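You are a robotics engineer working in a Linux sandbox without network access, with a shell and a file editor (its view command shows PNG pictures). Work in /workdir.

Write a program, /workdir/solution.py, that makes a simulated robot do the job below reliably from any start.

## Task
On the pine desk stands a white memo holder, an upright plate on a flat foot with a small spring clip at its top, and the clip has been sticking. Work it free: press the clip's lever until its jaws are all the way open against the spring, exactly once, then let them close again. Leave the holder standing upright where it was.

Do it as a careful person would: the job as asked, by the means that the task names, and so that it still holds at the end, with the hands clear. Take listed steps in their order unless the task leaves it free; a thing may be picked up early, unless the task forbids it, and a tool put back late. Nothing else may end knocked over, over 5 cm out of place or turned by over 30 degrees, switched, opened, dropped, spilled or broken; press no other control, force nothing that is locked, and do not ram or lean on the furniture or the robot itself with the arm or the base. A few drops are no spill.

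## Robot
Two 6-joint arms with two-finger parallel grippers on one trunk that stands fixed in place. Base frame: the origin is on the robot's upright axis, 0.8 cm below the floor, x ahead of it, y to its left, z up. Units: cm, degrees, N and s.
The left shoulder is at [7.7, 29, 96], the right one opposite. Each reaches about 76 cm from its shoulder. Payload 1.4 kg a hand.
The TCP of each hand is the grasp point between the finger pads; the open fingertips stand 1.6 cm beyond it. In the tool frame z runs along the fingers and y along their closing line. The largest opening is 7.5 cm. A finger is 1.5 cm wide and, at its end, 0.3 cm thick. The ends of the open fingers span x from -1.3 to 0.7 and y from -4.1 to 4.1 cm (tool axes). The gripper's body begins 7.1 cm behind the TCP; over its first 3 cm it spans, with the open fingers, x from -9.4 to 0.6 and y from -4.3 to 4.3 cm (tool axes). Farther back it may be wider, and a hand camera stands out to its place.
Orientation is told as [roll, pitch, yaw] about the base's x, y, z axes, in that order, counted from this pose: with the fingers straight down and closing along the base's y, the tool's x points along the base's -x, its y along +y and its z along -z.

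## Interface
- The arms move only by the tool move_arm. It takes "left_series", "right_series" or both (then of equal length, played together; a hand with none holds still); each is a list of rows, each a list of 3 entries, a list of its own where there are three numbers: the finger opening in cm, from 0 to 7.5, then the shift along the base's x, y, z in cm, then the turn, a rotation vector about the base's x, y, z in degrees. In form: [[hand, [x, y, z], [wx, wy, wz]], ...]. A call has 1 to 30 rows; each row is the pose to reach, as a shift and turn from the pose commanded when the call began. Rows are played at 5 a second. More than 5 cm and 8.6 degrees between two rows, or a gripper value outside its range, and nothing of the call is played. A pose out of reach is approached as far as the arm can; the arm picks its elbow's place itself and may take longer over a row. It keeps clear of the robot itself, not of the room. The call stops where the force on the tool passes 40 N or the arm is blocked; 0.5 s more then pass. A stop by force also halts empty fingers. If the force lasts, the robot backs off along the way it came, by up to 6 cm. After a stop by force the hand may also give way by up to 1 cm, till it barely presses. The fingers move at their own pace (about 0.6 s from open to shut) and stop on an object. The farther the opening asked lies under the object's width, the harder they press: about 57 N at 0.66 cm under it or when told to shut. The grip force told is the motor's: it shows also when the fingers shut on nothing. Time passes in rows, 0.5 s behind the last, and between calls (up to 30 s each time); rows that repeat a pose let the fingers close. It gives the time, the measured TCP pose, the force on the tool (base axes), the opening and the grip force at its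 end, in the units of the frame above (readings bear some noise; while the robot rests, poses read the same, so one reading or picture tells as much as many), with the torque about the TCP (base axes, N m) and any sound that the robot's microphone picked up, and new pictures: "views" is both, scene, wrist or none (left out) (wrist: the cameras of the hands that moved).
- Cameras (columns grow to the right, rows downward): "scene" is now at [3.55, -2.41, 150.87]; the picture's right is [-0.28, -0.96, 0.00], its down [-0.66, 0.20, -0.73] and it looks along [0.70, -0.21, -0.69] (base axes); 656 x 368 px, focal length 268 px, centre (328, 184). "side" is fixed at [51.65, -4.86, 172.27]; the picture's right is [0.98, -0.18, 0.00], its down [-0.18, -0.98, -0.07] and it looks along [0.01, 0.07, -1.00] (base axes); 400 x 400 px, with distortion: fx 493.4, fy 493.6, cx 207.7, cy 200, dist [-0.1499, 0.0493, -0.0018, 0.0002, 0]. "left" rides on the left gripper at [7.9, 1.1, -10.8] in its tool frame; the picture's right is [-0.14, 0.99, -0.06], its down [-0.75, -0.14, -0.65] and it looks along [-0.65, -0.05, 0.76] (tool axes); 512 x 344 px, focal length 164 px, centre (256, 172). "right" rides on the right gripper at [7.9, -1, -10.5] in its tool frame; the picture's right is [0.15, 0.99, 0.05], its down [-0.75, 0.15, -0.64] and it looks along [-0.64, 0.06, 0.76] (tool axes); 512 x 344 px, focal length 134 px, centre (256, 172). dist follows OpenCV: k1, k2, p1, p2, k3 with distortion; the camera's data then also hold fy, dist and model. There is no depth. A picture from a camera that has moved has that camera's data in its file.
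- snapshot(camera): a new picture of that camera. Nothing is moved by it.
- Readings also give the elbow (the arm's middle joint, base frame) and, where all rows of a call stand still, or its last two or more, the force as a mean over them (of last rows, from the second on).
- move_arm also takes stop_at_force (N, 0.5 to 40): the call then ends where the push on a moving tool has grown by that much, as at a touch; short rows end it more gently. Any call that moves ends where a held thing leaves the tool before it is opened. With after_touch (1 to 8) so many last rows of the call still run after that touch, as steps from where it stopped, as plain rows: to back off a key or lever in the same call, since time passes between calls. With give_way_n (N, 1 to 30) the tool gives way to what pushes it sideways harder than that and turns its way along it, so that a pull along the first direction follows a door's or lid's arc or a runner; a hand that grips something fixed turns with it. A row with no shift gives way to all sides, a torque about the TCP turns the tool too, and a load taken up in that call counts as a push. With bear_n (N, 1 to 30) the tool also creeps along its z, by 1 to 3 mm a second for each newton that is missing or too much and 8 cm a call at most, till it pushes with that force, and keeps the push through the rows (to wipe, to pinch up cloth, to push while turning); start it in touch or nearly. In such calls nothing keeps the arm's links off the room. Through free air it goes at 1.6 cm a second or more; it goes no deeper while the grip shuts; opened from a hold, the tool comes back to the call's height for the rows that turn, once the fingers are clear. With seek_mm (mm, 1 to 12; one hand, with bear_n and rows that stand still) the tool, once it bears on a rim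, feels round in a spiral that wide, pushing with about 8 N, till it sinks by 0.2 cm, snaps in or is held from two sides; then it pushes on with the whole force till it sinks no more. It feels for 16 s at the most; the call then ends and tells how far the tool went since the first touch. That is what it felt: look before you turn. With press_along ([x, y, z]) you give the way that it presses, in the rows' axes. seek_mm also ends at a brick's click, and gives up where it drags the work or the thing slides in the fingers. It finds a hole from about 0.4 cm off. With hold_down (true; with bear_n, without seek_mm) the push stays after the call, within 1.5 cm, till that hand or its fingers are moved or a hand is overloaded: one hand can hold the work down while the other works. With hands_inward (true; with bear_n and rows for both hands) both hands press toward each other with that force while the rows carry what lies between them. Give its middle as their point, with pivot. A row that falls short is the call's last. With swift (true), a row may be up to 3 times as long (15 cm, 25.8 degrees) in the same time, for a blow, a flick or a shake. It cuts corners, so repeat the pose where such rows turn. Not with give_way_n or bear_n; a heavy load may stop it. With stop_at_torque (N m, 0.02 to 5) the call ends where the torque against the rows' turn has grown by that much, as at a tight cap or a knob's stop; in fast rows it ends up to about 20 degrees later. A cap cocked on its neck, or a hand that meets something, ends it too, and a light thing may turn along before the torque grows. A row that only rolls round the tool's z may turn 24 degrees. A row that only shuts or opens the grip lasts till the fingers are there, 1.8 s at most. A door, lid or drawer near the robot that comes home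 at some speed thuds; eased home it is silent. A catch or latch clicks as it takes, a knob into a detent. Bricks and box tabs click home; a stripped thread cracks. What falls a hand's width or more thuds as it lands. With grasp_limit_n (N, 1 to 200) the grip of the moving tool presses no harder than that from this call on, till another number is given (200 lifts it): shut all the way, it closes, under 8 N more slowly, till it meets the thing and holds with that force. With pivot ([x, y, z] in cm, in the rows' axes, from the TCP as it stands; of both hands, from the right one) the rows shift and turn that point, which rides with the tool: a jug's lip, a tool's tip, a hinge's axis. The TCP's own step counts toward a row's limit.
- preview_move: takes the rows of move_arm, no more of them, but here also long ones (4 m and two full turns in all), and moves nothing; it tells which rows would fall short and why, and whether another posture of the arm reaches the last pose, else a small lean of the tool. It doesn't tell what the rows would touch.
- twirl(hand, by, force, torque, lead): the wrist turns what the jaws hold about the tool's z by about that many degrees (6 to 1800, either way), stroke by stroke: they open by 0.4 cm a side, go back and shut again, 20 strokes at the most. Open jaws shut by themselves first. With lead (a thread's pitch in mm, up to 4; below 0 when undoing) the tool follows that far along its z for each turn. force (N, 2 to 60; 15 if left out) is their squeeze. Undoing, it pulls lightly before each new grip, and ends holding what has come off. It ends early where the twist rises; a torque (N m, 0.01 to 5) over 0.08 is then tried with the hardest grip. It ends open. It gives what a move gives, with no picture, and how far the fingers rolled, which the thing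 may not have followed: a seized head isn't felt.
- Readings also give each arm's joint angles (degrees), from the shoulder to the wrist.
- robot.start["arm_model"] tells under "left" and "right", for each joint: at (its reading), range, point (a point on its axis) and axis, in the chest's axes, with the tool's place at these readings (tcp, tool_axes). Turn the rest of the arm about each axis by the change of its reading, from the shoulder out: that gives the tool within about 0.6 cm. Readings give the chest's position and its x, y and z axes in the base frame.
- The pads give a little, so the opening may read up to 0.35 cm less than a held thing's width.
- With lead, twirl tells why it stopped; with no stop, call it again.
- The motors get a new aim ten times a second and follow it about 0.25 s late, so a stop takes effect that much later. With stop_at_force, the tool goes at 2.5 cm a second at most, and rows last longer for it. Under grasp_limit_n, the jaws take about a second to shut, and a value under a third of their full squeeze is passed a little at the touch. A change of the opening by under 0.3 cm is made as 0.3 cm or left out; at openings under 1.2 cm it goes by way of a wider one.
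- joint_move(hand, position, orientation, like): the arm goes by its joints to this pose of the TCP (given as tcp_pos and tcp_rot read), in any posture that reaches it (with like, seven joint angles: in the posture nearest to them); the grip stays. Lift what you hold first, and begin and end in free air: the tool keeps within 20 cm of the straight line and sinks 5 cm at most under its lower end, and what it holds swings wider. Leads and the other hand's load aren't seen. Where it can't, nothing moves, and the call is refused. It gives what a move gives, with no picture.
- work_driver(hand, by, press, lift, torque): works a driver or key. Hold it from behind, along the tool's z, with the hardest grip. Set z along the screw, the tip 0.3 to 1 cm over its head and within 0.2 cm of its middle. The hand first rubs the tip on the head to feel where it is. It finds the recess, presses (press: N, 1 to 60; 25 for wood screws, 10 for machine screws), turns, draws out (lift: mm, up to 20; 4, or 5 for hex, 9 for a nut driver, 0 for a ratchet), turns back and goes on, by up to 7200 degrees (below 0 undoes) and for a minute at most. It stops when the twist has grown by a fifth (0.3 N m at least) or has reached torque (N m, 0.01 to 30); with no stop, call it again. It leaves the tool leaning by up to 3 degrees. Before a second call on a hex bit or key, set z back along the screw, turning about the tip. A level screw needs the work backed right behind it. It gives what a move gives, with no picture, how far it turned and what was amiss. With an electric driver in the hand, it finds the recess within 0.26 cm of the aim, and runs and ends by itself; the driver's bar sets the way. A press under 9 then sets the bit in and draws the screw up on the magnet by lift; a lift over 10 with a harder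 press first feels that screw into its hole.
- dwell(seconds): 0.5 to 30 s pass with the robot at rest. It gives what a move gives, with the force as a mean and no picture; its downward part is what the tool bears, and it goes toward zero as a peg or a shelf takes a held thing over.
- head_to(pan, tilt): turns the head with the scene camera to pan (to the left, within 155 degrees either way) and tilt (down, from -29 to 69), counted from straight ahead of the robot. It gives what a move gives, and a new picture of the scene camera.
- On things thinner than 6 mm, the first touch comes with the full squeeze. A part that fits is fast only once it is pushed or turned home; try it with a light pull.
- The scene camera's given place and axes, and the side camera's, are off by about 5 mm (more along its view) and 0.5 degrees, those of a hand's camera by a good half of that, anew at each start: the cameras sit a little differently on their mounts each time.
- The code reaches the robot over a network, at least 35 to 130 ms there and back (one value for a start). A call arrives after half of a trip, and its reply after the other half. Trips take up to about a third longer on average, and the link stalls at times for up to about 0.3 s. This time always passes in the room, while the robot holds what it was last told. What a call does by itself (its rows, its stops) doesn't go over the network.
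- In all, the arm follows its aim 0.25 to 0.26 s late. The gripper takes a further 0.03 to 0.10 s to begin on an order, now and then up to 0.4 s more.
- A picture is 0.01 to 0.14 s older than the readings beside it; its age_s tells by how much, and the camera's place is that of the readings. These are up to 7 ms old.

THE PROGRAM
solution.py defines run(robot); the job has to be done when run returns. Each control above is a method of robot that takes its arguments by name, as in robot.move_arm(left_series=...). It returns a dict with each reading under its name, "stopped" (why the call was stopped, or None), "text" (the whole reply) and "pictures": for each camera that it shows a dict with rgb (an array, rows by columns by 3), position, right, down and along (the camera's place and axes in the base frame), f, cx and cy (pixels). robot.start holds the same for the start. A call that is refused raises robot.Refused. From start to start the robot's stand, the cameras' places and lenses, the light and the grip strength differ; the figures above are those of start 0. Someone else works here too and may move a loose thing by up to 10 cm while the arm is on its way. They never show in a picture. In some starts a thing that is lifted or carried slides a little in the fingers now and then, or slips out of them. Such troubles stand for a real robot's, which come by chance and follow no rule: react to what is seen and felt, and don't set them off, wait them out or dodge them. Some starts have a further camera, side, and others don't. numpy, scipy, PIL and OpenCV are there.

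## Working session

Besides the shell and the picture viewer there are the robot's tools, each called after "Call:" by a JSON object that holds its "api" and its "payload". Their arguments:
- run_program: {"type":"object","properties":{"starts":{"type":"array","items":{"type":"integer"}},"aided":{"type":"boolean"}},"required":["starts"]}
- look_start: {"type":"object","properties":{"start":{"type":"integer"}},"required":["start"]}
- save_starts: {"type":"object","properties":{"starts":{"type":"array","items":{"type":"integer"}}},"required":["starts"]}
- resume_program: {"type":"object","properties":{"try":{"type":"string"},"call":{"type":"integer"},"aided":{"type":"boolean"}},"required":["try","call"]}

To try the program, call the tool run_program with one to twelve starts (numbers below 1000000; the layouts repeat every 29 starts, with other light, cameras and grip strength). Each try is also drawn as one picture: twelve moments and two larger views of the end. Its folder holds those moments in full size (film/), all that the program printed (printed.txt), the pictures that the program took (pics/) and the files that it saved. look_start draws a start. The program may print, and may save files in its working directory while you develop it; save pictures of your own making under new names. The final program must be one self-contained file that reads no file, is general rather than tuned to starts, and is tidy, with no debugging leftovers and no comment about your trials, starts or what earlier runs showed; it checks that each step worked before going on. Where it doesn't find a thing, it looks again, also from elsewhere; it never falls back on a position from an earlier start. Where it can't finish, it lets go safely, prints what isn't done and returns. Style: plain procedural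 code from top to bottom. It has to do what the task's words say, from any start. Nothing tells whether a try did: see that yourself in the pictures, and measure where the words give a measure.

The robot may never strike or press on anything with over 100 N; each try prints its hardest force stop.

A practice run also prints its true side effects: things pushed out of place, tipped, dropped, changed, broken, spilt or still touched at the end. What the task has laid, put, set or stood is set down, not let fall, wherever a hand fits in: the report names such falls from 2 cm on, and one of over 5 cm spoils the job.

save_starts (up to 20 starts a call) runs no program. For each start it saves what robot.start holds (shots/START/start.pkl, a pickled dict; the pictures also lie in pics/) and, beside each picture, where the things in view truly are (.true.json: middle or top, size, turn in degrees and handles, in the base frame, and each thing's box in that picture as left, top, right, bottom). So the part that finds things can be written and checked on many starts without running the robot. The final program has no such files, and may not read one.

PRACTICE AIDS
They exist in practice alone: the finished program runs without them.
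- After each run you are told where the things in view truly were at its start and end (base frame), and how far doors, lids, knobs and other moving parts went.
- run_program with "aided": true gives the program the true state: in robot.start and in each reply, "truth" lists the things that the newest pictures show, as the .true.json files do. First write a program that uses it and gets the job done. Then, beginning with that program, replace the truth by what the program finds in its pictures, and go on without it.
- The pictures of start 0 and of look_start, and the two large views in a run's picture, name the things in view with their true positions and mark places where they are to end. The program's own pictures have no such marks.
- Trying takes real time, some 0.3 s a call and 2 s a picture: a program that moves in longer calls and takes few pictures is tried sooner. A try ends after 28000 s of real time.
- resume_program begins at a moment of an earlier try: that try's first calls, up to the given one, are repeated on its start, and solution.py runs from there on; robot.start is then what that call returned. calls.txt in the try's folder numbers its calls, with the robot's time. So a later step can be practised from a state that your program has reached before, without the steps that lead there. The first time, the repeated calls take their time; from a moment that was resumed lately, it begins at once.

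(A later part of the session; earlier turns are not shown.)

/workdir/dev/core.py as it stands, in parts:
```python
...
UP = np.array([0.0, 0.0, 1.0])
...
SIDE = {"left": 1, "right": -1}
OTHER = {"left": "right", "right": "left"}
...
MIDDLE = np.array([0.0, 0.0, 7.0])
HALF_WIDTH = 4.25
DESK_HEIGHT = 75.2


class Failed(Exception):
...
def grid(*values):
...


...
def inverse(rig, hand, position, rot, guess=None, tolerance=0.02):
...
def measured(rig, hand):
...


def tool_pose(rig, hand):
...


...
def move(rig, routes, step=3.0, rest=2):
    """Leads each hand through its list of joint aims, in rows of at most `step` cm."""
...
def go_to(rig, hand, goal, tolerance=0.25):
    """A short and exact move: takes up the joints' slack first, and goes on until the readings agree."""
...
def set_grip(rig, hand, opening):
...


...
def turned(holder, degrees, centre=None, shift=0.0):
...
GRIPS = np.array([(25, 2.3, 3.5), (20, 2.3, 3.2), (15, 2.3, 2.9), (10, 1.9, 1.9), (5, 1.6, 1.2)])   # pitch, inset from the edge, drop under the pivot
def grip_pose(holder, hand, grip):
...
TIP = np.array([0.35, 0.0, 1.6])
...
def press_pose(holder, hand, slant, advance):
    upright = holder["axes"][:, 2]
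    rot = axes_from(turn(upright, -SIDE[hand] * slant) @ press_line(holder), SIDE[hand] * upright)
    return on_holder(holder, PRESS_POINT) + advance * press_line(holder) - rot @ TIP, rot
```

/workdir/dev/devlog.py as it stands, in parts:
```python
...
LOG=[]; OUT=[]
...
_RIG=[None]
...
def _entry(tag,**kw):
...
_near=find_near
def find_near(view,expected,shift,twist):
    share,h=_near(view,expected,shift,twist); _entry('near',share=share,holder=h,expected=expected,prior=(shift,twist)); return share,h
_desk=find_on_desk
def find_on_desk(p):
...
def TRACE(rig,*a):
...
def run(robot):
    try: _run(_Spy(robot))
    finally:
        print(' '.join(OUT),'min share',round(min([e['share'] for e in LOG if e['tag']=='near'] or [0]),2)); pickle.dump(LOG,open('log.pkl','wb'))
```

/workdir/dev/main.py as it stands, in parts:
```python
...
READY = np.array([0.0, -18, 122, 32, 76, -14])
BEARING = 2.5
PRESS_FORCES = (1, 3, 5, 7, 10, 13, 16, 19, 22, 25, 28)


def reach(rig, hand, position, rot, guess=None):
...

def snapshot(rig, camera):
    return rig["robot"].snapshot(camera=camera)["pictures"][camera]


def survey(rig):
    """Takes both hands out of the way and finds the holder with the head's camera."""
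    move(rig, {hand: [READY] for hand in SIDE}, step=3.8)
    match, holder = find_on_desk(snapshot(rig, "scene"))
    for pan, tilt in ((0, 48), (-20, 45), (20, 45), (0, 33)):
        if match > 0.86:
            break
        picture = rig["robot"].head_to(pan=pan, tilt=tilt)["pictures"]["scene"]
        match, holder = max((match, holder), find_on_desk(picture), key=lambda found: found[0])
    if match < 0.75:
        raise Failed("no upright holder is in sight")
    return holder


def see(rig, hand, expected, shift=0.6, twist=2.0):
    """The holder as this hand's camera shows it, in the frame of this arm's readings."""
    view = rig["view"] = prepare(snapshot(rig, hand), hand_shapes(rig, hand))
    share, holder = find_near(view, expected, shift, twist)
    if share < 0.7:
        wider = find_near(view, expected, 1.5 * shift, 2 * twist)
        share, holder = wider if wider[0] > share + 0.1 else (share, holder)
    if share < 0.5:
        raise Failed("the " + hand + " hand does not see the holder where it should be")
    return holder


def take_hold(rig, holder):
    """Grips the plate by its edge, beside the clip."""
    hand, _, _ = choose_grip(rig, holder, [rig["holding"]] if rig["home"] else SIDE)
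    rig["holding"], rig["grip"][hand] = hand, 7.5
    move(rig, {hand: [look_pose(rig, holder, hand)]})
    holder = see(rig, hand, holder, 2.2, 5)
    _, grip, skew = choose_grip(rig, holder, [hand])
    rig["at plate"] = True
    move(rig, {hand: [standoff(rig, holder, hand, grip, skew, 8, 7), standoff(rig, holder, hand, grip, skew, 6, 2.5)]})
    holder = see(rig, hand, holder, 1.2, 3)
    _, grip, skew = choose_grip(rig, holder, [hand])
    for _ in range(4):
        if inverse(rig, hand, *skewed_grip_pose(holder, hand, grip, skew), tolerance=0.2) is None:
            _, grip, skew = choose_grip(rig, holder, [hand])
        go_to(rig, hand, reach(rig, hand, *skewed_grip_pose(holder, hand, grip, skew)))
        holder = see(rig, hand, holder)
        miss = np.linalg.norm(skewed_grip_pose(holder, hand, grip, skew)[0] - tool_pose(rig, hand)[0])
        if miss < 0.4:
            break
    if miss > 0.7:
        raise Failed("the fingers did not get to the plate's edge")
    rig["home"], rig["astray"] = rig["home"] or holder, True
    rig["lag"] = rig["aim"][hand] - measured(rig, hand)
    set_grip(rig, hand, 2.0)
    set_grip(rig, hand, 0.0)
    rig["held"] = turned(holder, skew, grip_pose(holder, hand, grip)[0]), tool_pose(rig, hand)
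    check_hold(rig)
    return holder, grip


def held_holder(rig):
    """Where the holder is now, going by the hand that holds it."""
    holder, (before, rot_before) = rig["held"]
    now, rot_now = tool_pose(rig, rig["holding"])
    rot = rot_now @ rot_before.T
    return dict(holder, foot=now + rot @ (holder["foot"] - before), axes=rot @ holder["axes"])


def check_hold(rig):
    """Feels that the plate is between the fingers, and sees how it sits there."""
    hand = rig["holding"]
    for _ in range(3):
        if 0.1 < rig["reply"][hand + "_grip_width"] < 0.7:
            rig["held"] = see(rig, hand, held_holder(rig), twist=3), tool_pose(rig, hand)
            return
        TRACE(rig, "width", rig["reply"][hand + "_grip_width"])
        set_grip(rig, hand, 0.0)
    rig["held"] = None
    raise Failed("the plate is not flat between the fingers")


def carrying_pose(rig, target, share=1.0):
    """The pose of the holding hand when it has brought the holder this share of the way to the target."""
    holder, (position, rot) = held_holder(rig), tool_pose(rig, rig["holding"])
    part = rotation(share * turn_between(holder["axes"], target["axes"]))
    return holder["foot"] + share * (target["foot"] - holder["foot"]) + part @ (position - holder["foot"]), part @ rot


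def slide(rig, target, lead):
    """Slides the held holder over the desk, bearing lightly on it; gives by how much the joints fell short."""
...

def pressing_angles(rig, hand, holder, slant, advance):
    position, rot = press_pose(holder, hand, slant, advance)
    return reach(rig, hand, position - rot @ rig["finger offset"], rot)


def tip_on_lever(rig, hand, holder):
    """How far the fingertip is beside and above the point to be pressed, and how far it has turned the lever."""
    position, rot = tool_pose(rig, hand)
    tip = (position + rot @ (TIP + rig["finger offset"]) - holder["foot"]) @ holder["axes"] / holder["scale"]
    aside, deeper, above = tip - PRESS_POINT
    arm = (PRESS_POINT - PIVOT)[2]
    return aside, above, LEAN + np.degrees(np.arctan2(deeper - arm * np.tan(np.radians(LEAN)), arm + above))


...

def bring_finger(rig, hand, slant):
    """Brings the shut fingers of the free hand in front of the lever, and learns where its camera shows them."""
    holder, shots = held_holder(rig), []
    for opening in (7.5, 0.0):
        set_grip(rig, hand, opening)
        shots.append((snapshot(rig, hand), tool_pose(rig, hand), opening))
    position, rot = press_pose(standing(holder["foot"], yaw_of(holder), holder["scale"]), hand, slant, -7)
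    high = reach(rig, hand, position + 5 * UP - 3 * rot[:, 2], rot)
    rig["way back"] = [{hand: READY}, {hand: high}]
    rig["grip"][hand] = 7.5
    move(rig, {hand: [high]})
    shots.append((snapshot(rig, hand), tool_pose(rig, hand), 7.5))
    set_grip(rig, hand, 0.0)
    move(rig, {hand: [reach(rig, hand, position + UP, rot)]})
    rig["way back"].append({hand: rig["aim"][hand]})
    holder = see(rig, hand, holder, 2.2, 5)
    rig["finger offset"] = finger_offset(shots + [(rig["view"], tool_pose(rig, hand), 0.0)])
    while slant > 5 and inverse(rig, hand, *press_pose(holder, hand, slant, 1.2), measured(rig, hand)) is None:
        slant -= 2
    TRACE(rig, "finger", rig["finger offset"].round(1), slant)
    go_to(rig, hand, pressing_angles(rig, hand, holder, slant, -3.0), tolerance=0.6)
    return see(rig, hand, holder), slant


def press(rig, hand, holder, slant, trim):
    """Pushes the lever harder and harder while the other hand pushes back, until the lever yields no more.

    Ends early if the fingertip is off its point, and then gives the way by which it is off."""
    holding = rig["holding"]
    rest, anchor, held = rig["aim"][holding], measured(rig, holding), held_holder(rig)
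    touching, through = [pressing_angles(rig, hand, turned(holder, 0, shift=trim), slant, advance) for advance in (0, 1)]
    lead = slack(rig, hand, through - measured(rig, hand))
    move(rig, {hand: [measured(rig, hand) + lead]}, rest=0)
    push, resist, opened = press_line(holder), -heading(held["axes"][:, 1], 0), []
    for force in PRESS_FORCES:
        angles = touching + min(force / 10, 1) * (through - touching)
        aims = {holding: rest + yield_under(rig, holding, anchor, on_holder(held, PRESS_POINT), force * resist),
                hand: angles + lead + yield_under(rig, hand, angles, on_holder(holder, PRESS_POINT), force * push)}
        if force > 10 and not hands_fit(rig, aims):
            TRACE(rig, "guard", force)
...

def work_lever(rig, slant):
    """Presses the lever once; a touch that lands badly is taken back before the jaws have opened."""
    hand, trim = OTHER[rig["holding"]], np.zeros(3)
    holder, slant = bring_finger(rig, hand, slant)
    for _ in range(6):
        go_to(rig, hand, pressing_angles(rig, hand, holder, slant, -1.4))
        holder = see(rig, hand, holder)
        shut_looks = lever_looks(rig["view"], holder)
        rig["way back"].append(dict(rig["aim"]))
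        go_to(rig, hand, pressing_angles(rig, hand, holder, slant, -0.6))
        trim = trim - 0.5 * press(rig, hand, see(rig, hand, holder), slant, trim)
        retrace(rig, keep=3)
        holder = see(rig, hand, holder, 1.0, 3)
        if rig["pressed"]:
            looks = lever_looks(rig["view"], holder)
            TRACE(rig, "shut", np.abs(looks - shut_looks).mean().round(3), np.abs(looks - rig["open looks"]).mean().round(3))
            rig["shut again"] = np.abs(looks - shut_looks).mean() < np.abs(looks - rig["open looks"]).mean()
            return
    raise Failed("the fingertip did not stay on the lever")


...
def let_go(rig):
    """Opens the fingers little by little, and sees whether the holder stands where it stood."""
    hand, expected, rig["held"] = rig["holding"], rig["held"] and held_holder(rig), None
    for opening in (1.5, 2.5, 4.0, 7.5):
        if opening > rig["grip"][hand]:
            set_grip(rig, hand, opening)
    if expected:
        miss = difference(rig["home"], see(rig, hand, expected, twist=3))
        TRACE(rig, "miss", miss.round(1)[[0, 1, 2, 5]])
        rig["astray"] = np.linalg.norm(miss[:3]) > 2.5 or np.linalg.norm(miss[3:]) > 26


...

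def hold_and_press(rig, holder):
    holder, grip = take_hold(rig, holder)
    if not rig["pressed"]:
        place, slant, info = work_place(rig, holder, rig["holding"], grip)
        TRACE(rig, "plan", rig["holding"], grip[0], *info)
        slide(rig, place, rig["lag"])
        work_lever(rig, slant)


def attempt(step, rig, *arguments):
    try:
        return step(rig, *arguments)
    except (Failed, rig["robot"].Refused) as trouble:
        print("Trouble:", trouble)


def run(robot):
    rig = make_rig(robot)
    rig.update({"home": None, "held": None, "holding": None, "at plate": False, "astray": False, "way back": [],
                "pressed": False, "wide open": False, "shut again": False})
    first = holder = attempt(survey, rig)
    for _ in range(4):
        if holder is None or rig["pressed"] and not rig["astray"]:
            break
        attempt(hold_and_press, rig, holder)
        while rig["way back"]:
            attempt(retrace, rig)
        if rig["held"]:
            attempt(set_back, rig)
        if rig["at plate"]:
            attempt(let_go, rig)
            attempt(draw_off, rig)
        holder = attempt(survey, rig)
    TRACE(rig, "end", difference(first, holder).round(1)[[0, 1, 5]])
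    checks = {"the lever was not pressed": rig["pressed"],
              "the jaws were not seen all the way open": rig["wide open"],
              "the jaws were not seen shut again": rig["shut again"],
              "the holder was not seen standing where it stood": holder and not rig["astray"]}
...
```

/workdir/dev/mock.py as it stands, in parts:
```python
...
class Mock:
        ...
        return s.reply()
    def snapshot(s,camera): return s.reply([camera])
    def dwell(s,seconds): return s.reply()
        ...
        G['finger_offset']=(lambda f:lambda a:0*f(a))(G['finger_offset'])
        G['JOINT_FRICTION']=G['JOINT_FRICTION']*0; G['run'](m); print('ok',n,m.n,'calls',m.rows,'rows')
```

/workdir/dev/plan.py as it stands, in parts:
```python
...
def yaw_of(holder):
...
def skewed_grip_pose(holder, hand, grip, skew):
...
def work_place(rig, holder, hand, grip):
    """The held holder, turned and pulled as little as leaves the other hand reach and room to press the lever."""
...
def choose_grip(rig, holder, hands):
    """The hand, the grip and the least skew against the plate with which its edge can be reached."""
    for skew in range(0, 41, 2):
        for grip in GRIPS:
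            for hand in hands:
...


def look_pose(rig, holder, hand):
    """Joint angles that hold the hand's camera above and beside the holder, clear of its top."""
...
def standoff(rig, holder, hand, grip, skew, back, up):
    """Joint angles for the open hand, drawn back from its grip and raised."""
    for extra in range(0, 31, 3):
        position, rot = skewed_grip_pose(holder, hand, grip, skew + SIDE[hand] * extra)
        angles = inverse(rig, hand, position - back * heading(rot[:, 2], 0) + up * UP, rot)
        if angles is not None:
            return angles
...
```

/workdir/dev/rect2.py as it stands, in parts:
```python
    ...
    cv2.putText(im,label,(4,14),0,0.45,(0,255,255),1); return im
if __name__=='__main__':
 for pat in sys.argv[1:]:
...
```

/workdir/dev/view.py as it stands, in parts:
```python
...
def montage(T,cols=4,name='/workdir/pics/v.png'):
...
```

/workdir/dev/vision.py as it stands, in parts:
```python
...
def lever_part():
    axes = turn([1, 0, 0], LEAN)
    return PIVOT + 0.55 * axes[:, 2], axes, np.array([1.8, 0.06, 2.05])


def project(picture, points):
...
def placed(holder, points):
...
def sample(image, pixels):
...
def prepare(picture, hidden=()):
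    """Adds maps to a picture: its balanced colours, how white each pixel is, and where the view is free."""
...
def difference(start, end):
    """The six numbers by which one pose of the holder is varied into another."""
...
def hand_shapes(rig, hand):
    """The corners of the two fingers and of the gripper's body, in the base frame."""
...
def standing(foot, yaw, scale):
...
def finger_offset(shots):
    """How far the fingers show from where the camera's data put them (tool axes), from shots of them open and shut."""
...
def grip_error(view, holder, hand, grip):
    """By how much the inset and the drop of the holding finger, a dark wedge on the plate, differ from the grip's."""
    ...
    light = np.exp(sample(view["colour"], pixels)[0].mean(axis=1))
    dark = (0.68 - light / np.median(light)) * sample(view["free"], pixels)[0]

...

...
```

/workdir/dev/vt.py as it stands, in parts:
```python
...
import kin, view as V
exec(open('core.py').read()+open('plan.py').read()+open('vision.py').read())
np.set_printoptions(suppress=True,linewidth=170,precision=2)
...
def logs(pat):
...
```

View /workdir/pics/v.png

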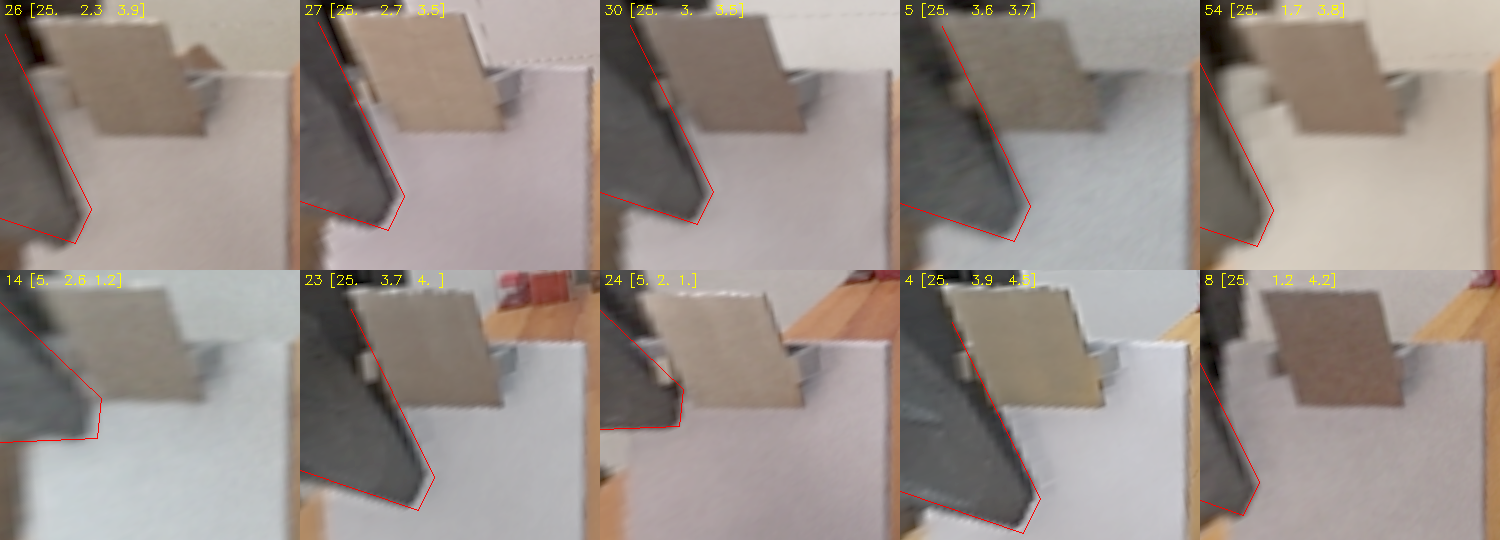

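```bash
cd /workdir/dev && python - <<'E'
v=open('vision.py').read()
v=v.replace("(0.68 - light","(0.64 - light"); open('vision.py','w').write(v)
p=open('plan.py').read()
p=p.replace('''    """Joint angles for the open hand, drawn back from its grip and raised."""
    for extra in range(0, 31, 3):
        position, rot = skewed_grip_pose(holder, hand, grip, skew + SIDE[hand] * extra)
''','''    """Joint angles for the open hand, drawn back from its grip, raised, and pitched so that it sees the foot."""
    for extra, pitch in itertools.product(range(0, 31, 3), (25, 18)):
        position, rot = skewed_grip_pose(holder, hand, [pitch, *grip[1:]], skew + SIDE[hand] * extra)
''')
p=p.replace("for grip in GRIPS:",'for grip in GRIPS + rig["grip trim"]:')
open('plan.py','w').write(p)
m=open('main.py').read()
a=m.index('def snapshot'); b=m.index('def survey')
m=m[:a]+'''def snapshot(rig, camera):
    return rig["robot"].snapshot(camera=camera)["pictures"][camera]


def study_fingers(rig, hand):
    """Learns from pictures of the fingers, shut and open, how far the hand's camera is off its given place."""
    for opening in (0.0, 7.5):
        set_grip(rig, hand, opening)
        rig["shots"][hand].append((snapshot(rig, hand), tool_pose(rig, hand), opening))
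    rig["finger offset"][hand] = finger_offset(rig["shots"][hand][-4:])


'''+m[b:]
m=m.replace('''    view = rig["view"] = prepare(snapshot(rig, hand), hand_shapes(rig, hand))
''','''    picture = snapshot(rig, hand)
    position = picture["position"] - tool_pose(rig, hand)[1] @ rig["finger offset"][hand]
    view = rig["view"] = prepare(dict(picture, position=position), hand_shapes(rig, hand))
''')
a=m.index('def take_hold'); b=m.index('def held_holder')
m=m[:a]+'''def approach(rig, holder):
    """Chooses the hand that will hold the plate, and brings it up to the plate's edge, looking as it goes."""
    hand = rig["holding"] = choose_grip(rig, holder, [rig["holding"]] if rig["home"] else SIDE)[0]
    study_fingers(rig, hand)
    move(rig, {hand: [look_pose(rig, holder, hand)]})
    study_fingers(rig, hand)
    TRACE(rig, "off", rig["finger offset"][hand].round(1))
    holder = see(rig, hand, holder, 2.2, 5)
    _, grip, skew = choose_grip(rig, holder, [hand])
    rig["at plate"] = True
    move(rig, {hand: [standoff(rig, holder, hand, grip, skew, *back_and_up) for back_and_up in ((8, 7), (6, 2))]})
    return see(rig, hand, holder, 1.2, 3)


def place_fingers(rig, holder, grip, skew):
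    """Steers the open fingers onto the plate's edge by sight."""
    hand = rig["holding"]
    for _ in range(4):
        if inverse(rig, hand, *skewed_grip_pose(holder, hand, grip, skew), tolerance=0.2) is None:
            _, grip, skew = choose_grip(rig, holder, [hand])
        go_to(rig, hand, reach(rig, hand, *skewed_grip_pose(holder, hand, grip, skew)))
        holder = see(rig, hand, holder)
        miss = np.linalg.norm(skewed_grip_pose(holder, hand, grip, skew)[0] - tool_pose(rig, hand)[0])
        if miss < 0.4:
            break
    if miss > 0.7:
        raise Failed("the fingers did not get to the plate's edge")
    return holder, grip, skew


def take_hold(rig, holder, grip, skew):
    """Grips the plate beside the clip; tries less deep if the fingers shut on the clip, and deeper if on nothing."""
    hand, opening = rig["holding"], rig["grip"][rig["holding"]]
    for _ in range(3):
        holder, grip, skew = place_fingers(rig, holder, grip, skew)
        rig["home"], rig["astray"] = rig["home"] or holder, True
        rig["lag"] = rig["aim"][hand] - measured(rig, hand)
        for closing in (2.0, 0.0, 0.0):
            set_grip(rig, hand, closing)
        width = rig["reply"][hand + "_grip_width"]
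        if width > PLATE_READS[0]:
            holder, skew = turned(holder, skew, grip_pose(holder, hand, grip)[0]), 0
        if PLATE_READS[0] < width < PLATE_READS[1]:
            rig["held"] = holder, tool_pose(rig, hand)
            check_hold(rig)
            return grip
        TRACE(rig, "width", width)
        trim = np.array([0, -0.8 if width > PLATE_READS[0] else 1.0, 0])
        grip, rig["grip trim"] = grip + trim, rig["grip trim"] + trim
        open_gently(rig, opening)
        holder = see(rig, hand, holder, twist=5)
    raise Failed("the fingers did not shut on the plate")


def open_gently(rig, width):
    for opening in (1.5, 2.5, 4.0, 7.5):
        if rig["grip"][rig["holding"]] < opening <= width:
            set_grip(rig, rig["holding"], opening)


'''+m[b:]
a=m.index('def check_hold'); b=m.index('def carrying_pose')
m=m[:a]+'''def check_hold(rig):
    """Feels that the plate is between the fingers, and sees how it sits there."""
    hand = rig["holding"]
    if rig["reply"][hand + "_grip_width"] < PLATE_READS[0]:
        rig["held"] = None
        raise Failed("the plate has slipped out of the fingers")
    rig["held"] = see(rig, hand, held_holder(rig), twist=3), tool_pose(rig, hand)


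'''+m[b:]
m=m.replace('''def pressing_angles(rig, hand, holder, slant, advance):
    position, rot = press_pose(holder, hand, slant, advance)
    return reach(rig, hand, position - rot @ rig["finger offset"], rot)
''','''def pressing_angles(rig, hand, holder, slant, advance):
    return reach(rig, hand, *press_pose(holder, hand, slant, advance))
''').replace('rot @ (TIP + rig["finger offset"])','rot @ TIP')
a=m.index('def bring_finger'); b=m.index('def press(')
m=m[:a]+'''def bring_finger(rig, hand, slant):
    """Brings the shut fingers of the free hand in front of the lever."""
    holder = held_holder(rig)
    position, rot = press_pose(standing(holder["foot"], yaw_of(holder), holder["scale"]), hand, slant, -7)
    high = reach(rig, hand, position + 5 * UP - 3 * rot[:, 2], rot)
    rig["way back"] = [{hand: READY}, {hand: high}]
    study_fingers(rig, hand)
    move(rig, {hand: [high]})
    study_fingers(rig, hand)
    set_grip(rig, hand, 0.0)
    move(rig, {hand: [reach(rig, hand, position + UP, rot)]})
    rig["way back"].append({hand: rig["aim"][hand]})
    holder = see(rig, hand, holder, 2.2, 5)
    while slant > 5 and inverse(rig, hand, *press_pose(holder, hand, slant, 1.2), measured(rig, hand)) is None:
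        slant -= 2
    TRACE(rig, "finger", rig["finger offset"][hand].round(1), slant)
    go_to(rig, hand, pressing_angles(rig, hand, holder, slant, -3.0), tolerance=0.6)
    return see(rig, hand, holder), slant


def mend_hold(rig, hand, holder, grip):
    """Sees with the free hand that the holding finger is well on the plate and clear of the jaw; else grips anew."""
    wanted = grip - rig["grip trim"]
    for _ in range(4):
        error = grip_error(rig["view"], holder, rig["holding"], wanted)
        pitch, inset, drop = wanted + error
        room = HALF_WIDTH - JAW_HALF_WIDTH - inset + max(0, drop - JAW_DROP) / np.tan(np.radians(pitch + 38))
        TRACE(rig, "grip", round(inset, 1), round(drop, 1), round(room, 2))
        if inset > 1.1 and room > 0.4:
            return holder
        rig["grip trim"] = rig["grip trim"] - 0.8 * error
        before, rig["held"] = held_holder(rig), None
        open_gently(rig, 2.5)
        grip = take_hold(rig, see(rig, rig["holding"], before, twist=3), wanted + rig["grip trim"], 0)
        wanted, holder = grip - rig["grip trim"], see(rig, hand, holder, 1.0, 3)
    raise Failed("the holding finger is not clear of the jaw")


'''+m[b:]
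m=m.replace('''def work_lever(rig, slant):''','''def work_lever(rig, hand, holder, slant):''').replace('''    hand, trim = OTHER[rig["holding"]], np.zeros(3)
    holder, slant = bring_finger(rig, hand, slant)
''','''    trim = np.zeros(3)
''')
m=m.replace('''    for opening in (1.5, 2.5, 4.0, 7.5):
        if opening > rig["grip"][hand]:
            set_grip(rig, hand, opening)
    if expected''','''    open_gently(rig, 7.5)
    if expected''')
a=m.index('def hold_and_press'); b=m.index('def attempt')
m=m[:a]+'''def hold_and_press(rig, holder):
    holder = approach(rig, holder)
    holding, grip, skew = choose_grip(rig, holder, [rig["holding"]])
    grip, pressing = take_hold(rig, holder, grip, skew), OTHER[holding]
    if not rig["pressed"]:
        place, slant, info = work_place(rig, holder, holding, grip)
        TRACE(rig, "plan", holding, grip[0], *info)
        slide(rig, place, rig["lag"])
        holder, slant = bring_finger(rig, pressing, slant)
        work_lever(rig, pressing, mend_hold(rig, pressing, holder, grip), slant)


'''+m[b:]
m=m.replace("place, slant, info = work_place(rig, holder, holding, grip)",'place, slant, info = work_place(rig, rig["home"], holding, grip)')
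m=m.replace('''"pressed": False, "wide open": False, "shut again": False})''','''"pressed": False, "wide open": False, "shut again": False, "grip trim": np.zeros(3),
                "shots": {hand: [] for hand in SIDE}, "finger offset": {}})''')
m=m.replace('''TRACE(rig, "end", difference(first, holder).round(1)[[0, 1, 5]])''','''TRACE(rig, "end", holder and difference(first, holder).round(1)[[0, 1, 5]])''')
m=m.replace("BEARING = 2.5\n","BEARING = 2.5\nPLATE_READS = (0.1, 0.55)\n")
open('main.py','w').write(m)
c=open('core.py').read()
c=c.replace("HALF_WIDTH = 4.25\n","HALF_WIDTH = 4.25\nJAW_HALF_WIDTH = 1.8\nJAW_DROP = 1.5\n"); open('core.py','w').write(c)
v=open('vision.py').read(); v=v.replace("np.array([1.8, 0.06, 2.05])","np.array([JAW_HALF_WIDTH, 0.06, 2.05])"); open('vision.py','w').write(v)
d=open('devlog.py').read()
d=d.replace("    share,h=_near(view,expected,shift,twist); _entry('near',share=share,holder=h,expected=expected,prior=(shift,twist)); return share,h",
"""    share,h=_near(view,expected,shift,twist); _entry('near',share=share,holder=h,expected=expected,prior=(shift,twist))
    LOG[-1]['pictures']={c:dict(p,position=view['position'],given=p['position']) for c,p in LOG[-1]['pictures'].items()}; return share,h""")
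d=d.replace("pickle.dump(LOG,","LOG.append(dict(tag='shots',shots=_RIG[0]['shots'])); pickle.dump(LOG,")
open('devlog.py','w').write(d)
E
cat core.py plan.py vision.py main.py devlog.py > ../solution.py && sed -i "s/G\['JOINT_FRICTION'\]=/G['grip_error']=(lambda f:lambda *a:0*f(*a))(G['grip_error']); G['JOINT_FRICTION']=/" mock.py && python mock.py 5 41
```

```text
Not done: the jaws were not seen all the way open; the jaws were not seen shut again
[off [-0. -0. -0.]] [plan left 25.0 -70 2 30 20.0] [finger [ 0. -0.  0.] 30] [grip 2.3 3.5 1.17] 1:-0.0/4.6/0.0 3:-0.0/14.5/0.0 5:-0.0/23.9/0.0 7:-0.0/32.1/0.0 10:-0.0/42.6/0.0 13:-0.0/45.1/0.1 [shut 0.0 0.0] [miss [-0.1  0.1 -0.2 -0.1]] [end [0. 0. 0.]] min share 0.9
ok 5 76 calls 456 rows
Not done: the jaws were not seen all the way open; the jaws were not seen shut again
[off [0. 0. 0.]] [plan left 5.0 20 0 30 25.0] [finger [ 0. -0. -0.] 30] [grip 1.6 1.2 0.85] 1:-0.0/4.4/-0.0 3:-0.0/14.0/-0.0 5:-0.0/23.5/-0.1 7:-0.0/32.5/-0.1 10:-0.0/44.0/-0.2 13:-0.0/47.0/-0.2 [shut 0.0 0.0] [miss [-0.1  0.  -0.2 12. ]] [end [0. 0. 0.]] min share 0.9
ok 41 74 calls 397 rows
```

```bash
cd /workdir/dev && python - <<'E'
p=open('plan.py').read()
p=p.replace('''for grip in GRIPS + rig["grip trim"]:
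            for hand in hands:
                if inverse(rig, hand, *skewed_grip_pose(holder, hand, grip, SIDE[hand] * skew)) is not None:
                    return hand, grip, SIDE[hand] * skew
''','''for grip, hand in itertools.product(GRIPS, hands):
            pose = skewed_grip_pose(holder, hand, grip + rig["grip trim"], SIDE[hand] * skew)
            if inverse(rig, hand, *pose) is not None:
                return hand, grip, SIDE[hand] * skew
''')
open('plan.py','w').write(p)
m=open('main.py').read()
m=m.replace('''    hand = rig["holding"]
    for _ in range(4):
        if inverse(rig, hand, *skewed_grip_pose(holder, hand, grip, skew), tolerance=0.2) is None:
            _, grip, skew = choose_grip(rig, holder, [hand])
        go_to(rig, hand, reach(rig, hand, *skewed_grip_pose(holder, hand, grip, skew)))
        holder = see(rig, hand, holder)
        miss = np.linalg.norm(skewed_grip_pose(holder, hand, grip, skew)[0] - tool_pose(rig, hand)[0])
''','''    hand, trim = rig["holding"], rig["grip trim"]
    for _ in range(4):
        if inverse(rig, hand, *skewed_grip_pose(holder, hand, grip + trim, skew), tolerance=0.2) is None:
            _, grip, skew = choose_grip(rig, holder, [hand])
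        go_to(rig, hand, reach(rig, hand, *skewed_grip_pose(holder, hand, grip + trim, skew)))
        holder = see(rig, hand, holder, 0.8)
        miss = np.linalg.norm(skewed_grip_pose(holder, hand, grip + trim, skew)[0] - tool_pose(rig, hand)[0])
''')
m=m.replace('''        trim = np.array([0, -0.8 if width > PLATE_READS[0] else 1.0, 0])
        grip, rig["grip trim"] = grip + trim, rig["grip trim"] + trim
''','''        rig["grip trim"][1] += -0.8 if width > PLATE_READS[0] else 1.0
''')
m=m.replace('''    wanted = grip - rig["grip trim"]
''','').replace('rig["holding"], wanted)','rig["holding"], grip)').replace("= wanted + error","= grip + error").replace('''rig["grip trim"] = rig["grip trim"] - 0.8 * error''','''rig["grip trim"] -= 0.8 * error''').replace('''wanted + rig["grip trim"], 0)
        wanted, holder = grip - rig["grip trim"], see(''','''grip, 0)
        holder = see(''')
open('main.py','w').write(m)
E
grep -n wanted main.py; cat core.py plan.py vision.py main.py devlog.py > ../solution.py && python mock.py 41
```

```text
Not done: the jaws were not seen all the way open; the jaws were not seen shut again
[off [0. 0. 0.]] [plan left 5.0 20 0 30 25.0] [finger [ 0. -0. -0.] 30] [grip 1.6 1.2 0.85] 1:-0.0/4.4/-0.0 3:-0.0/14.0/-0.0 5:-0.0/23.5/-0.1 7:-0.0/32.5/-0.1 10:-0.0/44.0/-0.2 13:-0.0/47.0/-0.2 [shut 0.0 0.0] [miss [-0.1  0.  -0.2 12. ]] [end [0. 0. 0.]] min share 0.9
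ok 41 74 calls 397 rows
```

Call:
{"api": "run_program", "payload": {"starts": [4,23,12,8,5], "aided": true}}

```text
start 4: the program ran to its end; ended at 126 s after 84 calls; force stops 0; side effects: none; picture: runs/023_start4/film.png
truly, at the start (base frame, cm): memo holder jaw middle [70.0, 10.4, 87.2], turned to -0.0 degrees (shut 0.0, open 25.0)
truly, at the end (base frame, cm): memo holder jaw middle [69.6, 10.3, 87.2], turned to -0.0 degrees (shut 0.0, open 25.0); mouse middle [56.6, -34.8, 76.2], turned -119.0 degrees; mouse pad middle [56.1, -34.0, 74.3], turned -144.0 degrees; mouse right button middle [58.5, -37.1, 77.1], slid to -0.0 (shut 0.0, open 0.2); mouse left button middle [59.6, -35.2, 77.1], slid to -0.0 (shut 0.0, open 0.2); blue phone stand back rest middle [63.0, -20.1, 78.7], turned to 27.0 degrees (shut 10.0, open 84.0); address book middle [44.7, -46.9, 74.7], turned -124.0 degrees; blue phone stand middle [63.0, -20.1, 74.7], turned -94.0 degrees; pine desk right first drawer middle [44.9, -30.9, 63.0], slid to 0.0 (shut 0.0, open 40.0); answering machine page key middle [70.6, -27.9, 77.6], slid to -0.0 (shut 0.0, open 0.2); memo pad middle [54.9, -53.7, 76.9], turned -135.0 degrees; postcard box middle [55.0, -53.3, 75.2], turned -125.0 degrees; answering machine erase key middle [72.5, -26.2, 77.6], slid to -0.0 (shut 0.0, open 0.2); memo holder middle [69.3, 11.1, 80.6], turned 20.0 degrees; cordless phone middle [76.6, -30.9, 83.1], turned -139.0 degrees; answering machine play key middle [74.5, -24.5, 77.6], slid to -0.0 (shut 0.0, open 0.2)
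truly, parts that move: memo holder jaw turns from 0 (shut) to 25 (open) degrees: -0 at the start, -0 to 25 on the way, -0 at the end; mouse left button slides from 0 (shut) to 2 (open) mm: -0 at the start, -0 to -0 on the way, -0 at the end; blue phone stand back rest turns from 10 (shut) to 84 (open) degrees: 27 at the start, 27 to 27 on the way, 27 at the end; pine desk right first drawer slides from 0 (shut) to 400 (open) mm: 0 at the start, 0 to 0 on the way, 0 at the end; answering machine page key slides from 0 (shut) to 2 (open) mm: -0 at the start, -0 to -0 on the way, -0 at the end; answering machine erase key slides from 0 (shut) to 2 (open) mm: -0 at the start, -0 to -0 on the way, -0 at the end; answering machine play key slides from 0 (shut) to 2 (open) mm: -0 at the start, -0 to -0 on the way, -0 at the end; keyboard down key slides from 0 (shut) to 3 (open) mm: -0 at the start, -0 to -0 on the way, -0 at the end
Done.
[off [ 0.3 -0.5  0.7]] [plan left 25.0 -80 0 25 21.1] [finger [-0.2 -0.1  0.4] 25] [grip 2.2 3.8 1.42] 1:-0.0/2.8/0.1 3:4.5/7.8/0.1 5:10.3/14.7/0.1 7:17.2/21.9/0.3 <thud> 10:24.6/28.6/0.3 13:25.0/30.8/0.2 16:25.0/31.3/0.2 19:25.0/30.9/0.2 [shut 0.117 0.208] [miss [-0.3 -0.2 -0.  -0. ]] [end [-0.4 -0.1 -0.7]] min share 0.74

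start 23: the program ran to its end; ended at 121 s after 82 calls; force stops 0; side effects: none; picture: runs/023_start23/film.png
truly, at the start (base frame, cm): memo holder jaw middle [68.6, 13.8, 88.6], turned to -0.0 degrees (shut 0.0, open 25.0); mouse middle [51.9, -28.1, 76.6], turned -92.0 degrees; mouse pad middle [51.0, -27.6, 74.7], turned -117.0 degrees; mouse left button middle [54.8, -27.0, 77.6], slid to -0.0 (shut 0.0, open 0.2); mouse right button middle [54.7, -29.3, 77.6], slid to -0.0 (shut 0.0, open 0.2); blue phone stand back rest middle [63.1, -16.5, 79.5], turned to 27.0 degrees (shut 10.0, open 84.0); memo holder middle [68.4, 14.7, 81.5], turned 14.0 degrees; blue phone stand middle [63.2, -16.5, 75.2], turned -137.0 degrees; pine desk right first drawer middle [43.5, -27.9, 63.4], slid to 0.0 (shut 0.0, open 40.0)
truly, at the end (base frame, cm): memo holder jaw middle [68.3, 14.4, 88.6], turned to -0.0 degrees (shut 0.0, open 25.0); mouse middle [51.9, -28.1, 76.6], turned -92.0 degrees; mouse left button middle [54.8, -27.0, 77.6], slid to -0.0 (shut 0.0, open 0.2); mouse right button middle [54.7, -29.3, 77.6], slid to -0.0 (shut 0.0, open 0.2); mouse pad middle [51.0, -27.6, 74.7], turned -117.0 degrees; address book middle [43.3, -43.9, 75.1], turned -124.0 degrees; blue phone stand back rest middle [63.1, -16.5, 79.5], turned to 27.0 degrees (shut 10.0, open 84.0); memo pad middle [53.6, -50.7, 77.1], turned -135.0 degrees; blue phone stand middle [63.2, -16.5, 75.2], turned -137.0 degrees; pine desk right first drawer middle [43.5, -27.9, 63.4], slid to 0.0 (shut 0.0, open 40.0); postcard box middle [53.6, -50.3, 75.6], turned -125.0 degrees; answering machine page key middle [69.1, -24.8, 78.0], slid to -0.0 (shut 0.0,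 open 0.2); cordless phone end key middle [73.6, -27.7, 85.3], slid to -0.0 (shut 0.0, open 0.1); memo holder middle [68.1, 15.3, 81.5], turned 13.0 degrees; answering machine erase key middle [71.1, -23.1, 78.0], slid to -0.0 (shut 0.0, open 0.2); cordless phone call key middle [75.3, -26.2, 85.3], slid to -0.0 (shut 0.0, open 0.1)
truly, parts that move: memo holder jaw turns from 0 (shut) to 25 (open) degrees: -0 at the start, -0 to 25 on the way, -0 at the end; mouse left button slides from 0 (shut) to 2 (open) mm: -0 at the start, -0 to -0 on the way, -0 at the end; mouse right button slides from 0 (shut) to 2 (open) mm: -0 at the start, -0 to -0 on the way, -0 at the end; blue phone stand back rest turns from 10 (shut) to 84 (open) degrees: 27 at the start, 27 to 27 on the way, 27 at the end; pine desk right first drawer slides from 0 (shut) to 400 (open) mm: 0 at the start, 0 to 0 on the way, 0 at the end; answering machine page key slides from 0 (shut) to 2 (open) mm: -0 at the start, -0 to -0 on the way, -0 at the end; cordless phone end key slides from 0 (shut) to 1 (open) mm: -0 at the start, -0 to -0 on the way, -0 at the end; answering machine erase key slides from 0 (shut) to 2 (open) mm: -0 at the start, -0 to -0 on the way, -0 at the end
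Done.
[off [-0.5 -0.1  0.7]] [plan left 25.0 -65 4 20 20.8] [finger [-0.4  0.1  0.4] 20] [grip 2.0 4.1 1.77] 1:-0.0/3.5/0.2 3:4.8/9.1/0.3 5:11.9/17.7/0.2 7:15.7/20.2/0.3 10:23.6/28.7/0.2 <thud> 13:25.0/29.7/0.2 16:25.0/29.9/0.2 19:25.0/30.0/0.2 [shut 0.131 0.131] [miss [-0.4  0.3 -0.1 -0.3]] [end [-0.3  0.5 -0.1]] min share 0.61

start 12: the program ran to its end; ended at 162 s after 116 calls; force stops 0; side effects: none; picture: runs/023_start12/film.png
truly, at the start (base frame, cm): memo holder jaw middle [69.2, 2.3, 87.9], turned to -0.0 degrees (shut 0.0, open 25.0); blue phone stand back rest middle [58.0, -28.0, 79.6], turned to 27.0 degrees (shut 10.0, open 84.0); blue phone stand middle [58.0, -28.0, 75.5], turned -103.0 degrees; mouse middle [50.5, -40.6, 77.0], turned -114.0 degrees; mouse pad middle [49.8, -39.9, 75.1], turned -139.0 degrees; pine desk right first drawer middle [38.5, -35.2, 63.8], slid to 0.0 (shut 0.0, open 40.0)
truly, at the end (base frame, cm): memo holder jaw middle [68.5, 2.2, 87.9], turned to -0.0 degrees (shut 0.0, open 25.0); blue phone stand back rest middle [58.0, -28.0, 79.6], turned to 27.0 degrees (shut 10.0, open 84.0); mouse middle [50.5, -40.6, 77.0], turned -114.0 degrees; mouse left button middle [53.6, -40.8, 77.9], slid to -0.0 (shut 0.0, open 0.2); mouse pad middle [49.8, -39.9, 75.1], turned -139.0 degrees; mouse right button middle [52.7, -42.8, 77.9], slid to -0.0 (shut 0.0, open 0.2); blue phone stand middle [58.0, -28.0, 75.5], turned -103.0 degrees; address book middle [35.6, -50.9, 75.5], turned -134.0 degrees; answering machine page key middle [64.3, -36.6, 78.4], slid to -0.0 (shut 0.0, open 0.2); cordless phone end key middle [68.2, -40.1, 85.7], slid to -0.0 (shut 0.0, open 0.1); answering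 machine erase key middle [66.5, -35.2, 78.4], slid to -0.0 (shut 0.0, open 0.2); cordless phone call key middle [70.1, -39.0, 85.7], slid to -0.0 (shut 0.0, open 0.1); pine desk right first drawer middle [38.5, -35.2, 63.8], slid to 0.0 (shut 0.0, open 40.0); cordless phone middle [69.7, -40.5, 83.9], turned -149.0 degrees; answering machine play key middle [68.8, -33.9, 78.4], slid to -0.0 (shut 0.0, open 0.2); keyboard number pad three key middle [69.7, -25.5, 76.9], slid to -0.0 (shut 0.0, open 0.3)
truly, parts that move: memo holder jaw turns from 0 (shut) to 25 (open) degrees: -0 at the start, -0 to 25 on the way, -0 at the end; blue phone stand back rest turns from 10 (shut) to 84 (open) degrees: 27 at the start, 27 to 27 on the way, 27 at the end; pine desk right first drawer slides from 0 (shut) to 400 (open) mm: 0 at the start, 0 to 0 on the way, 0 at the end; answering machine page key slides from 0 (shut) to 2 (open) mm: -0 at the start, -0 to -0 on the way, -0 at the end; cordless phone end key slides from 0 (shut) to 1 (open) mm: -0 at the start, -0 to -0 on the way, -0 at the end; answering machine erase key slides from 0 (shut) to 2 (open) mm: -0 at the start, -0 to -0 on the way, -0 at the end; cordless phone call key slides from 0 (shut) to 1 (open) mm: -0 at the start, -0 to -0 on the way, -0 at the end; answering machine play key slides from 0 (shut) to 2 (open) mm: -0 at the start, -0 to -0 on the way, -0 at the end
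Done.
[off [-0.2 -0.   0.8]] [plan left 5.0 15 0 30 25.2] [finger [-0.3 -0.2  0.5] 30] [grip 0.9 2.3 2.41] [grip 2.2 0.8 0.25] [grip 2.0 0.9 0.45] 1:-0.0/-1.3/-0.0 3:4.8/3.1/-0.0 5:10.2/9.2/-0.0 7:18.3/17.9/-0.0 <thud> 10:24.9/24.9/-0.1 13:25.0/24.9/-0.1 16:25.0/24.9/-0.1 19:25.0/28.2/-0.1 22:25.0/23.0/-0.1 [shut 0.091 0.245] [miss [ 0.3 -0.   0.2 12.8]] [end [-0.7  0.1 12.8]] min share 0.72

start 8: the program ran to its end; ended at 123 s after 91 calls; force stops 0; side effects: none; picture: runs/023_start8/film.png
truly, at the start (base frame, cm): memo holder jaw middle [67.6, 14.0, 89.6], turned to -0.0 degrees (shut 0.0, open 25.0); blue phone stand back rest middle [61.6, -15.6, 79.5], turned to 27.0 degrees (shut 10.0, open 84.0); memo holder middle [67.9, 14.9, 82.1], turned -19.0 degrees; blue phone stand middle [61.6, -15.6, 75.4], turned -95.0 degrees
truly, at the end (base frame, cm): memo holder jaw middle [68.0, 14.6, 89.6], turned to -0.0 degrees (shut 0.0, open 25.0); mouse middle [57.2, -31.1, 76.8], turned -118.0 degrees; mouse right button middle [59.2, -33.5, 77.7], slid to -0.0 (shut 0.0, open 0.2); mouse pad middle [56.6, -30.3, 74.9], turned -143.0 degrees; mouse left button middle [60.2, -31.5, 77.7], slid to -0.0 (shut 0.0, open 0.2); blue phone stand back rest middle [61.6, -15.6, 79.5], turned to 27.0 degrees (shut 10.0, open 84.0); memo pad middle [53.6, -48.6, 77.3], turned -136.0 degrees; blue phone stand middle [61.6, -15.6, 75.4], turned -95.0 degrees; postcard box middle [53.6, -48.3, 75.8], turned -126.0 degrees; memo holder middle [68.4, 15.5, 82.1], turned -18.0 degrees; pine desk right first drawer middle [43.6, -25.8, 63.6], slid to 0.0 (shut 0.0, open 40.0); cordless phone end key middle [73.8, -25.8, 85.5], slid to -0.0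 (shut 0.0, open 0.1); answering machine page key middle [69.3, -22.9, 78.2], slid to -0.0 (shut 0.0, open 0.2); ballpoint pen middle [62.9, -50.2, 81.9], turned -130.0 degrees; ballpoint pen middle [61.9, -51.5, 81.9], turned -130.0 degrees; pencil middle [56.8, -57.0, 83.3], turned -131.0 degrees
truly, parts that move: memo holder jaw turns from 0 (shut) to 25 (open) degrees: -0 at the start, -0 to 25 on the way, -0 at the end; blue phone stand back rest turns from 10 (shut) to 84 (open) degrees: 27 at the start, 27 to 27 on the way, 27 at the end; pine desk right first drawer slides from 0 (shut) to 400 (open) mm: 0 at the start, 0 to 0 on the way, 0 at the end; answering machine page key slides from 0 (shut) to 2 (open) mm: -0 at the start, -0 to -0 on the way, -0 at the end; cordless phone end key slides from 0 (shut) to 1 (open) mm: -0 at the start, -0 to -0 on the way, -0 at the end; mouse right button slides from 0 (shut) to 2 (open) mm: -0 at the start, -0 to -0 on the way, -0 at the end; mouse left button slides from 0 (shut) to 2 (open) mm: -0 at the start, -0 to -0 on the way, -0 at the end; keyboard down key slides from 0 (shut) to 3 (open) mm: -0 at the start, -0 to -0 on the way, -0 at the end
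Done.
[off [0.4 0.2 0.3]] [plan left 25.0 -30 0 20 20.3] [finger [0.  0.1 0.3] 20] [grip 1.6 3.7 1.97] 1:3.0/3.9/0.4 1:2.6/4.1/0.1 3:6.8/8.0/0.1 5:13.9/15.6/0.1 7:19.4/20.4/0.1 <thud> 10:25.0/25.6/0.1 13:25.0/26.6/0.1 16:25.0/27.6/0.0 19:25.0/27.0/0.1 [shut 0.094 0.25] [miss [0.4 0.7 0.1 1.4]] [end [0.5 0.6 0.7]] min share 0.78

start 5: the program ran to its end; ended at 126 s after 79 calls; force stops 0; side effects: none; picture: runs/023_start5/film.png
truly, at the start (base frame, cm): memo holder jaw middle [68.7, -3.9, 88.7], turned to -0.0 degrees (shut 0.0, open 25.0); blue phone stand back rest middle [59.5, -32.7, 80.3], turned to 27.0 degrees (shut 10.0, open 84.0); blue phone stand middle [59.5, -32.7, 76.3], turned -134.0 degrees; memo holder middle [68.5, -3.0, 82.1], turned 11.0 degrees; mouse middle [52.1, -45.0, 77.7], turned -111.0 degrees; mouse pad middle [51.4, -44.2, 75.8], turned -136.0 degrees
truly, at the end (base frame, cm): memo holder jaw middle [68.7, -3.9, 88.7], turned to -0.0 degrees (shut 0.0, open 25.0); blue phone stand back rest middle [59.5, -32.7, 80.3], turned to 27.0 degrees (shut 10.0, open 84.0); mouse middle [52.1, -45.0, 77.7], turned -111.0 degrees; blue phone stand middle [59.5, -32.7, 76.3], turned -134.0 degrees; mouse left button middle [55.1, -44.9, 78.6], slid to -0.0 (shut 0.0, open 0.2); mouse pad middle [51.4, -44.2, 75.8], turned -136.0 degrees; mouse right button middle [54.3, -47.0, 78.6], slid to -0.0 (shut 0.0, open 0.2); answering machine page key middle [65.6, -40.2, 79.1], slid to -0.0 (shut 0.0, open 0.2); address book middle [37.7, -55.9, 76.2], turned -131.0 degrees; answering machine erase key middle [67.8, -38.8, 79.1], slid to -0.0 (shut 0.0, open 0.2); pine desk right first drawer middle [39.8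, -40.1, 64.5], slid to 0.0 (shut 0.0, open 40.0); keyboard number pad three key middle [70.5, -28.9, 77.6], slid to -0.0 (shut 0.0, open 0.3); answering machine play key middle [70.0, -37.3, 79.1], slid to -0.0 (shut 0.0, open 0.2); cordless phone middle [71.3, -43.9, 84.6], turned -146.0 degrees; keyboard number pad two key middle [71.9, -27.6, 77.6], slid to -0.0 (shut 0.0, open 0.3); keyboard number pad six key middle [71.8, -30.3, 77.6], slid to -0.0 (shut 0.0, open 0.3)
truly, parts that move: memo holder jaw turns from 0 (shut) to 25 (open) degrees: -0 at the start, -0 to 25 on the way, -0 at the end; blue phone stand back rest turns from 10 (shut) to 84 (open) degrees: 27 at the start, 27 to 27 on the way, 27 at the end; pine desk right first drawer slides from 0 (shut) to 400 (open) mm: 0 at the start, 0 to 0 on the way, 0 at the end; keyboard number pad three key slides from 0 (shut) to 3 (open) mm: -0 at the start, -0 to -0 on the way, -0 at the end; answering machine play key slides from 0 (shut) to 2 (open) mm: -0 at the start, -0 to -0 on the way, -0 at the end; keyboard number pad two key slides from 0 (shut) to 3 (open) mm: -0 at the start, -0 to -0 on the way, -0 at the end; keyboard number pad six key slides from 0 (shut) to 3 (open) mm: -0 at the start, -0 to -0 on the way, -0 at the end; keyboard number pad zero key slides from 0 (shut) to 3 (open) mm: -0 at the start, -0 to -0 on the way, -0 at the end
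Done.
[off [-0.7 -0.3  0.8]] [plan left 25.0 -70 0 30 19.9] [finger [-0.1 -0.1 -0.2] 30] [grip 2.5 3.7 1.07] 1:-0.0/7.5/-0.2 3:3.3/13.9/-0.1 5:10.3/22.0/-0.2 7:16.1/29.4/-0.2 <thud> 10:24.5/37.7/-0.4 13:25.0/37.1/-0.4 16:25.0/36.0/-0.4 19:25.0/34.7/-0.4 [shut 0.16 0.26] [miss [ 0.2  0.1  0.1 -4.1]] [end [ 0.1  0.1 -7.9]] min share 0.74
```

```bash
cd /workdir/dev && cat > shut.py <<'E'
from vt import *
def triples(pats):
  for pat in pats:
   for name,L in logs(pat):
    k=[i for i,e in enumerate(L) if e['tag']=='trace' and e['a'][0]=='shut']
    if not k: continue
    k=k[0]; ones=[i for i,e in enumerate(L[:k]) if e['tag']=='trace' and e['a'][0]==1][-1]
    N=lambda a:list({e['n']:e for e in sorted([e for e in a if e['tag']=='near'],key=lambda e:(e['n'],e['share']))}.values())
    yield name,[N(L[:ones])[-3],N(L[:k])[-2],N(L[:k])[-1]]
if __name__=='__main__':
  T=[]
  for name,E in triples(sys.argv[1:]):
    for e in E:
        cam=next(iter(e['pictures'])); pic=e['pictures'][cam]; pic=dict(pic,position=np.array(pic['position'])); middle,axes,_=lever_part()
        P=middle+grid(np.linspace(-4,4,240),[0],np.linspace(3.5,-3.5,210))@axes.T
        im=sample(pic['rgb'],project(pic,placed(e['holder'],P)).reshape(240,210,2)).transpose(1,0,2)[...,::-1].copy()
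        cv2.rectangle(im,(66,43),(174,166),(0,0,255),1); cv2.putText(im,name[9:]+' %.2f'%e['share'],(4,14),0,0.45,(0,255,255),1); T.append(im)
  V.montage(T,6)
E
python shut.py '023*' 022_start23 022_start24 021_start54
```

```text
(no output)
```

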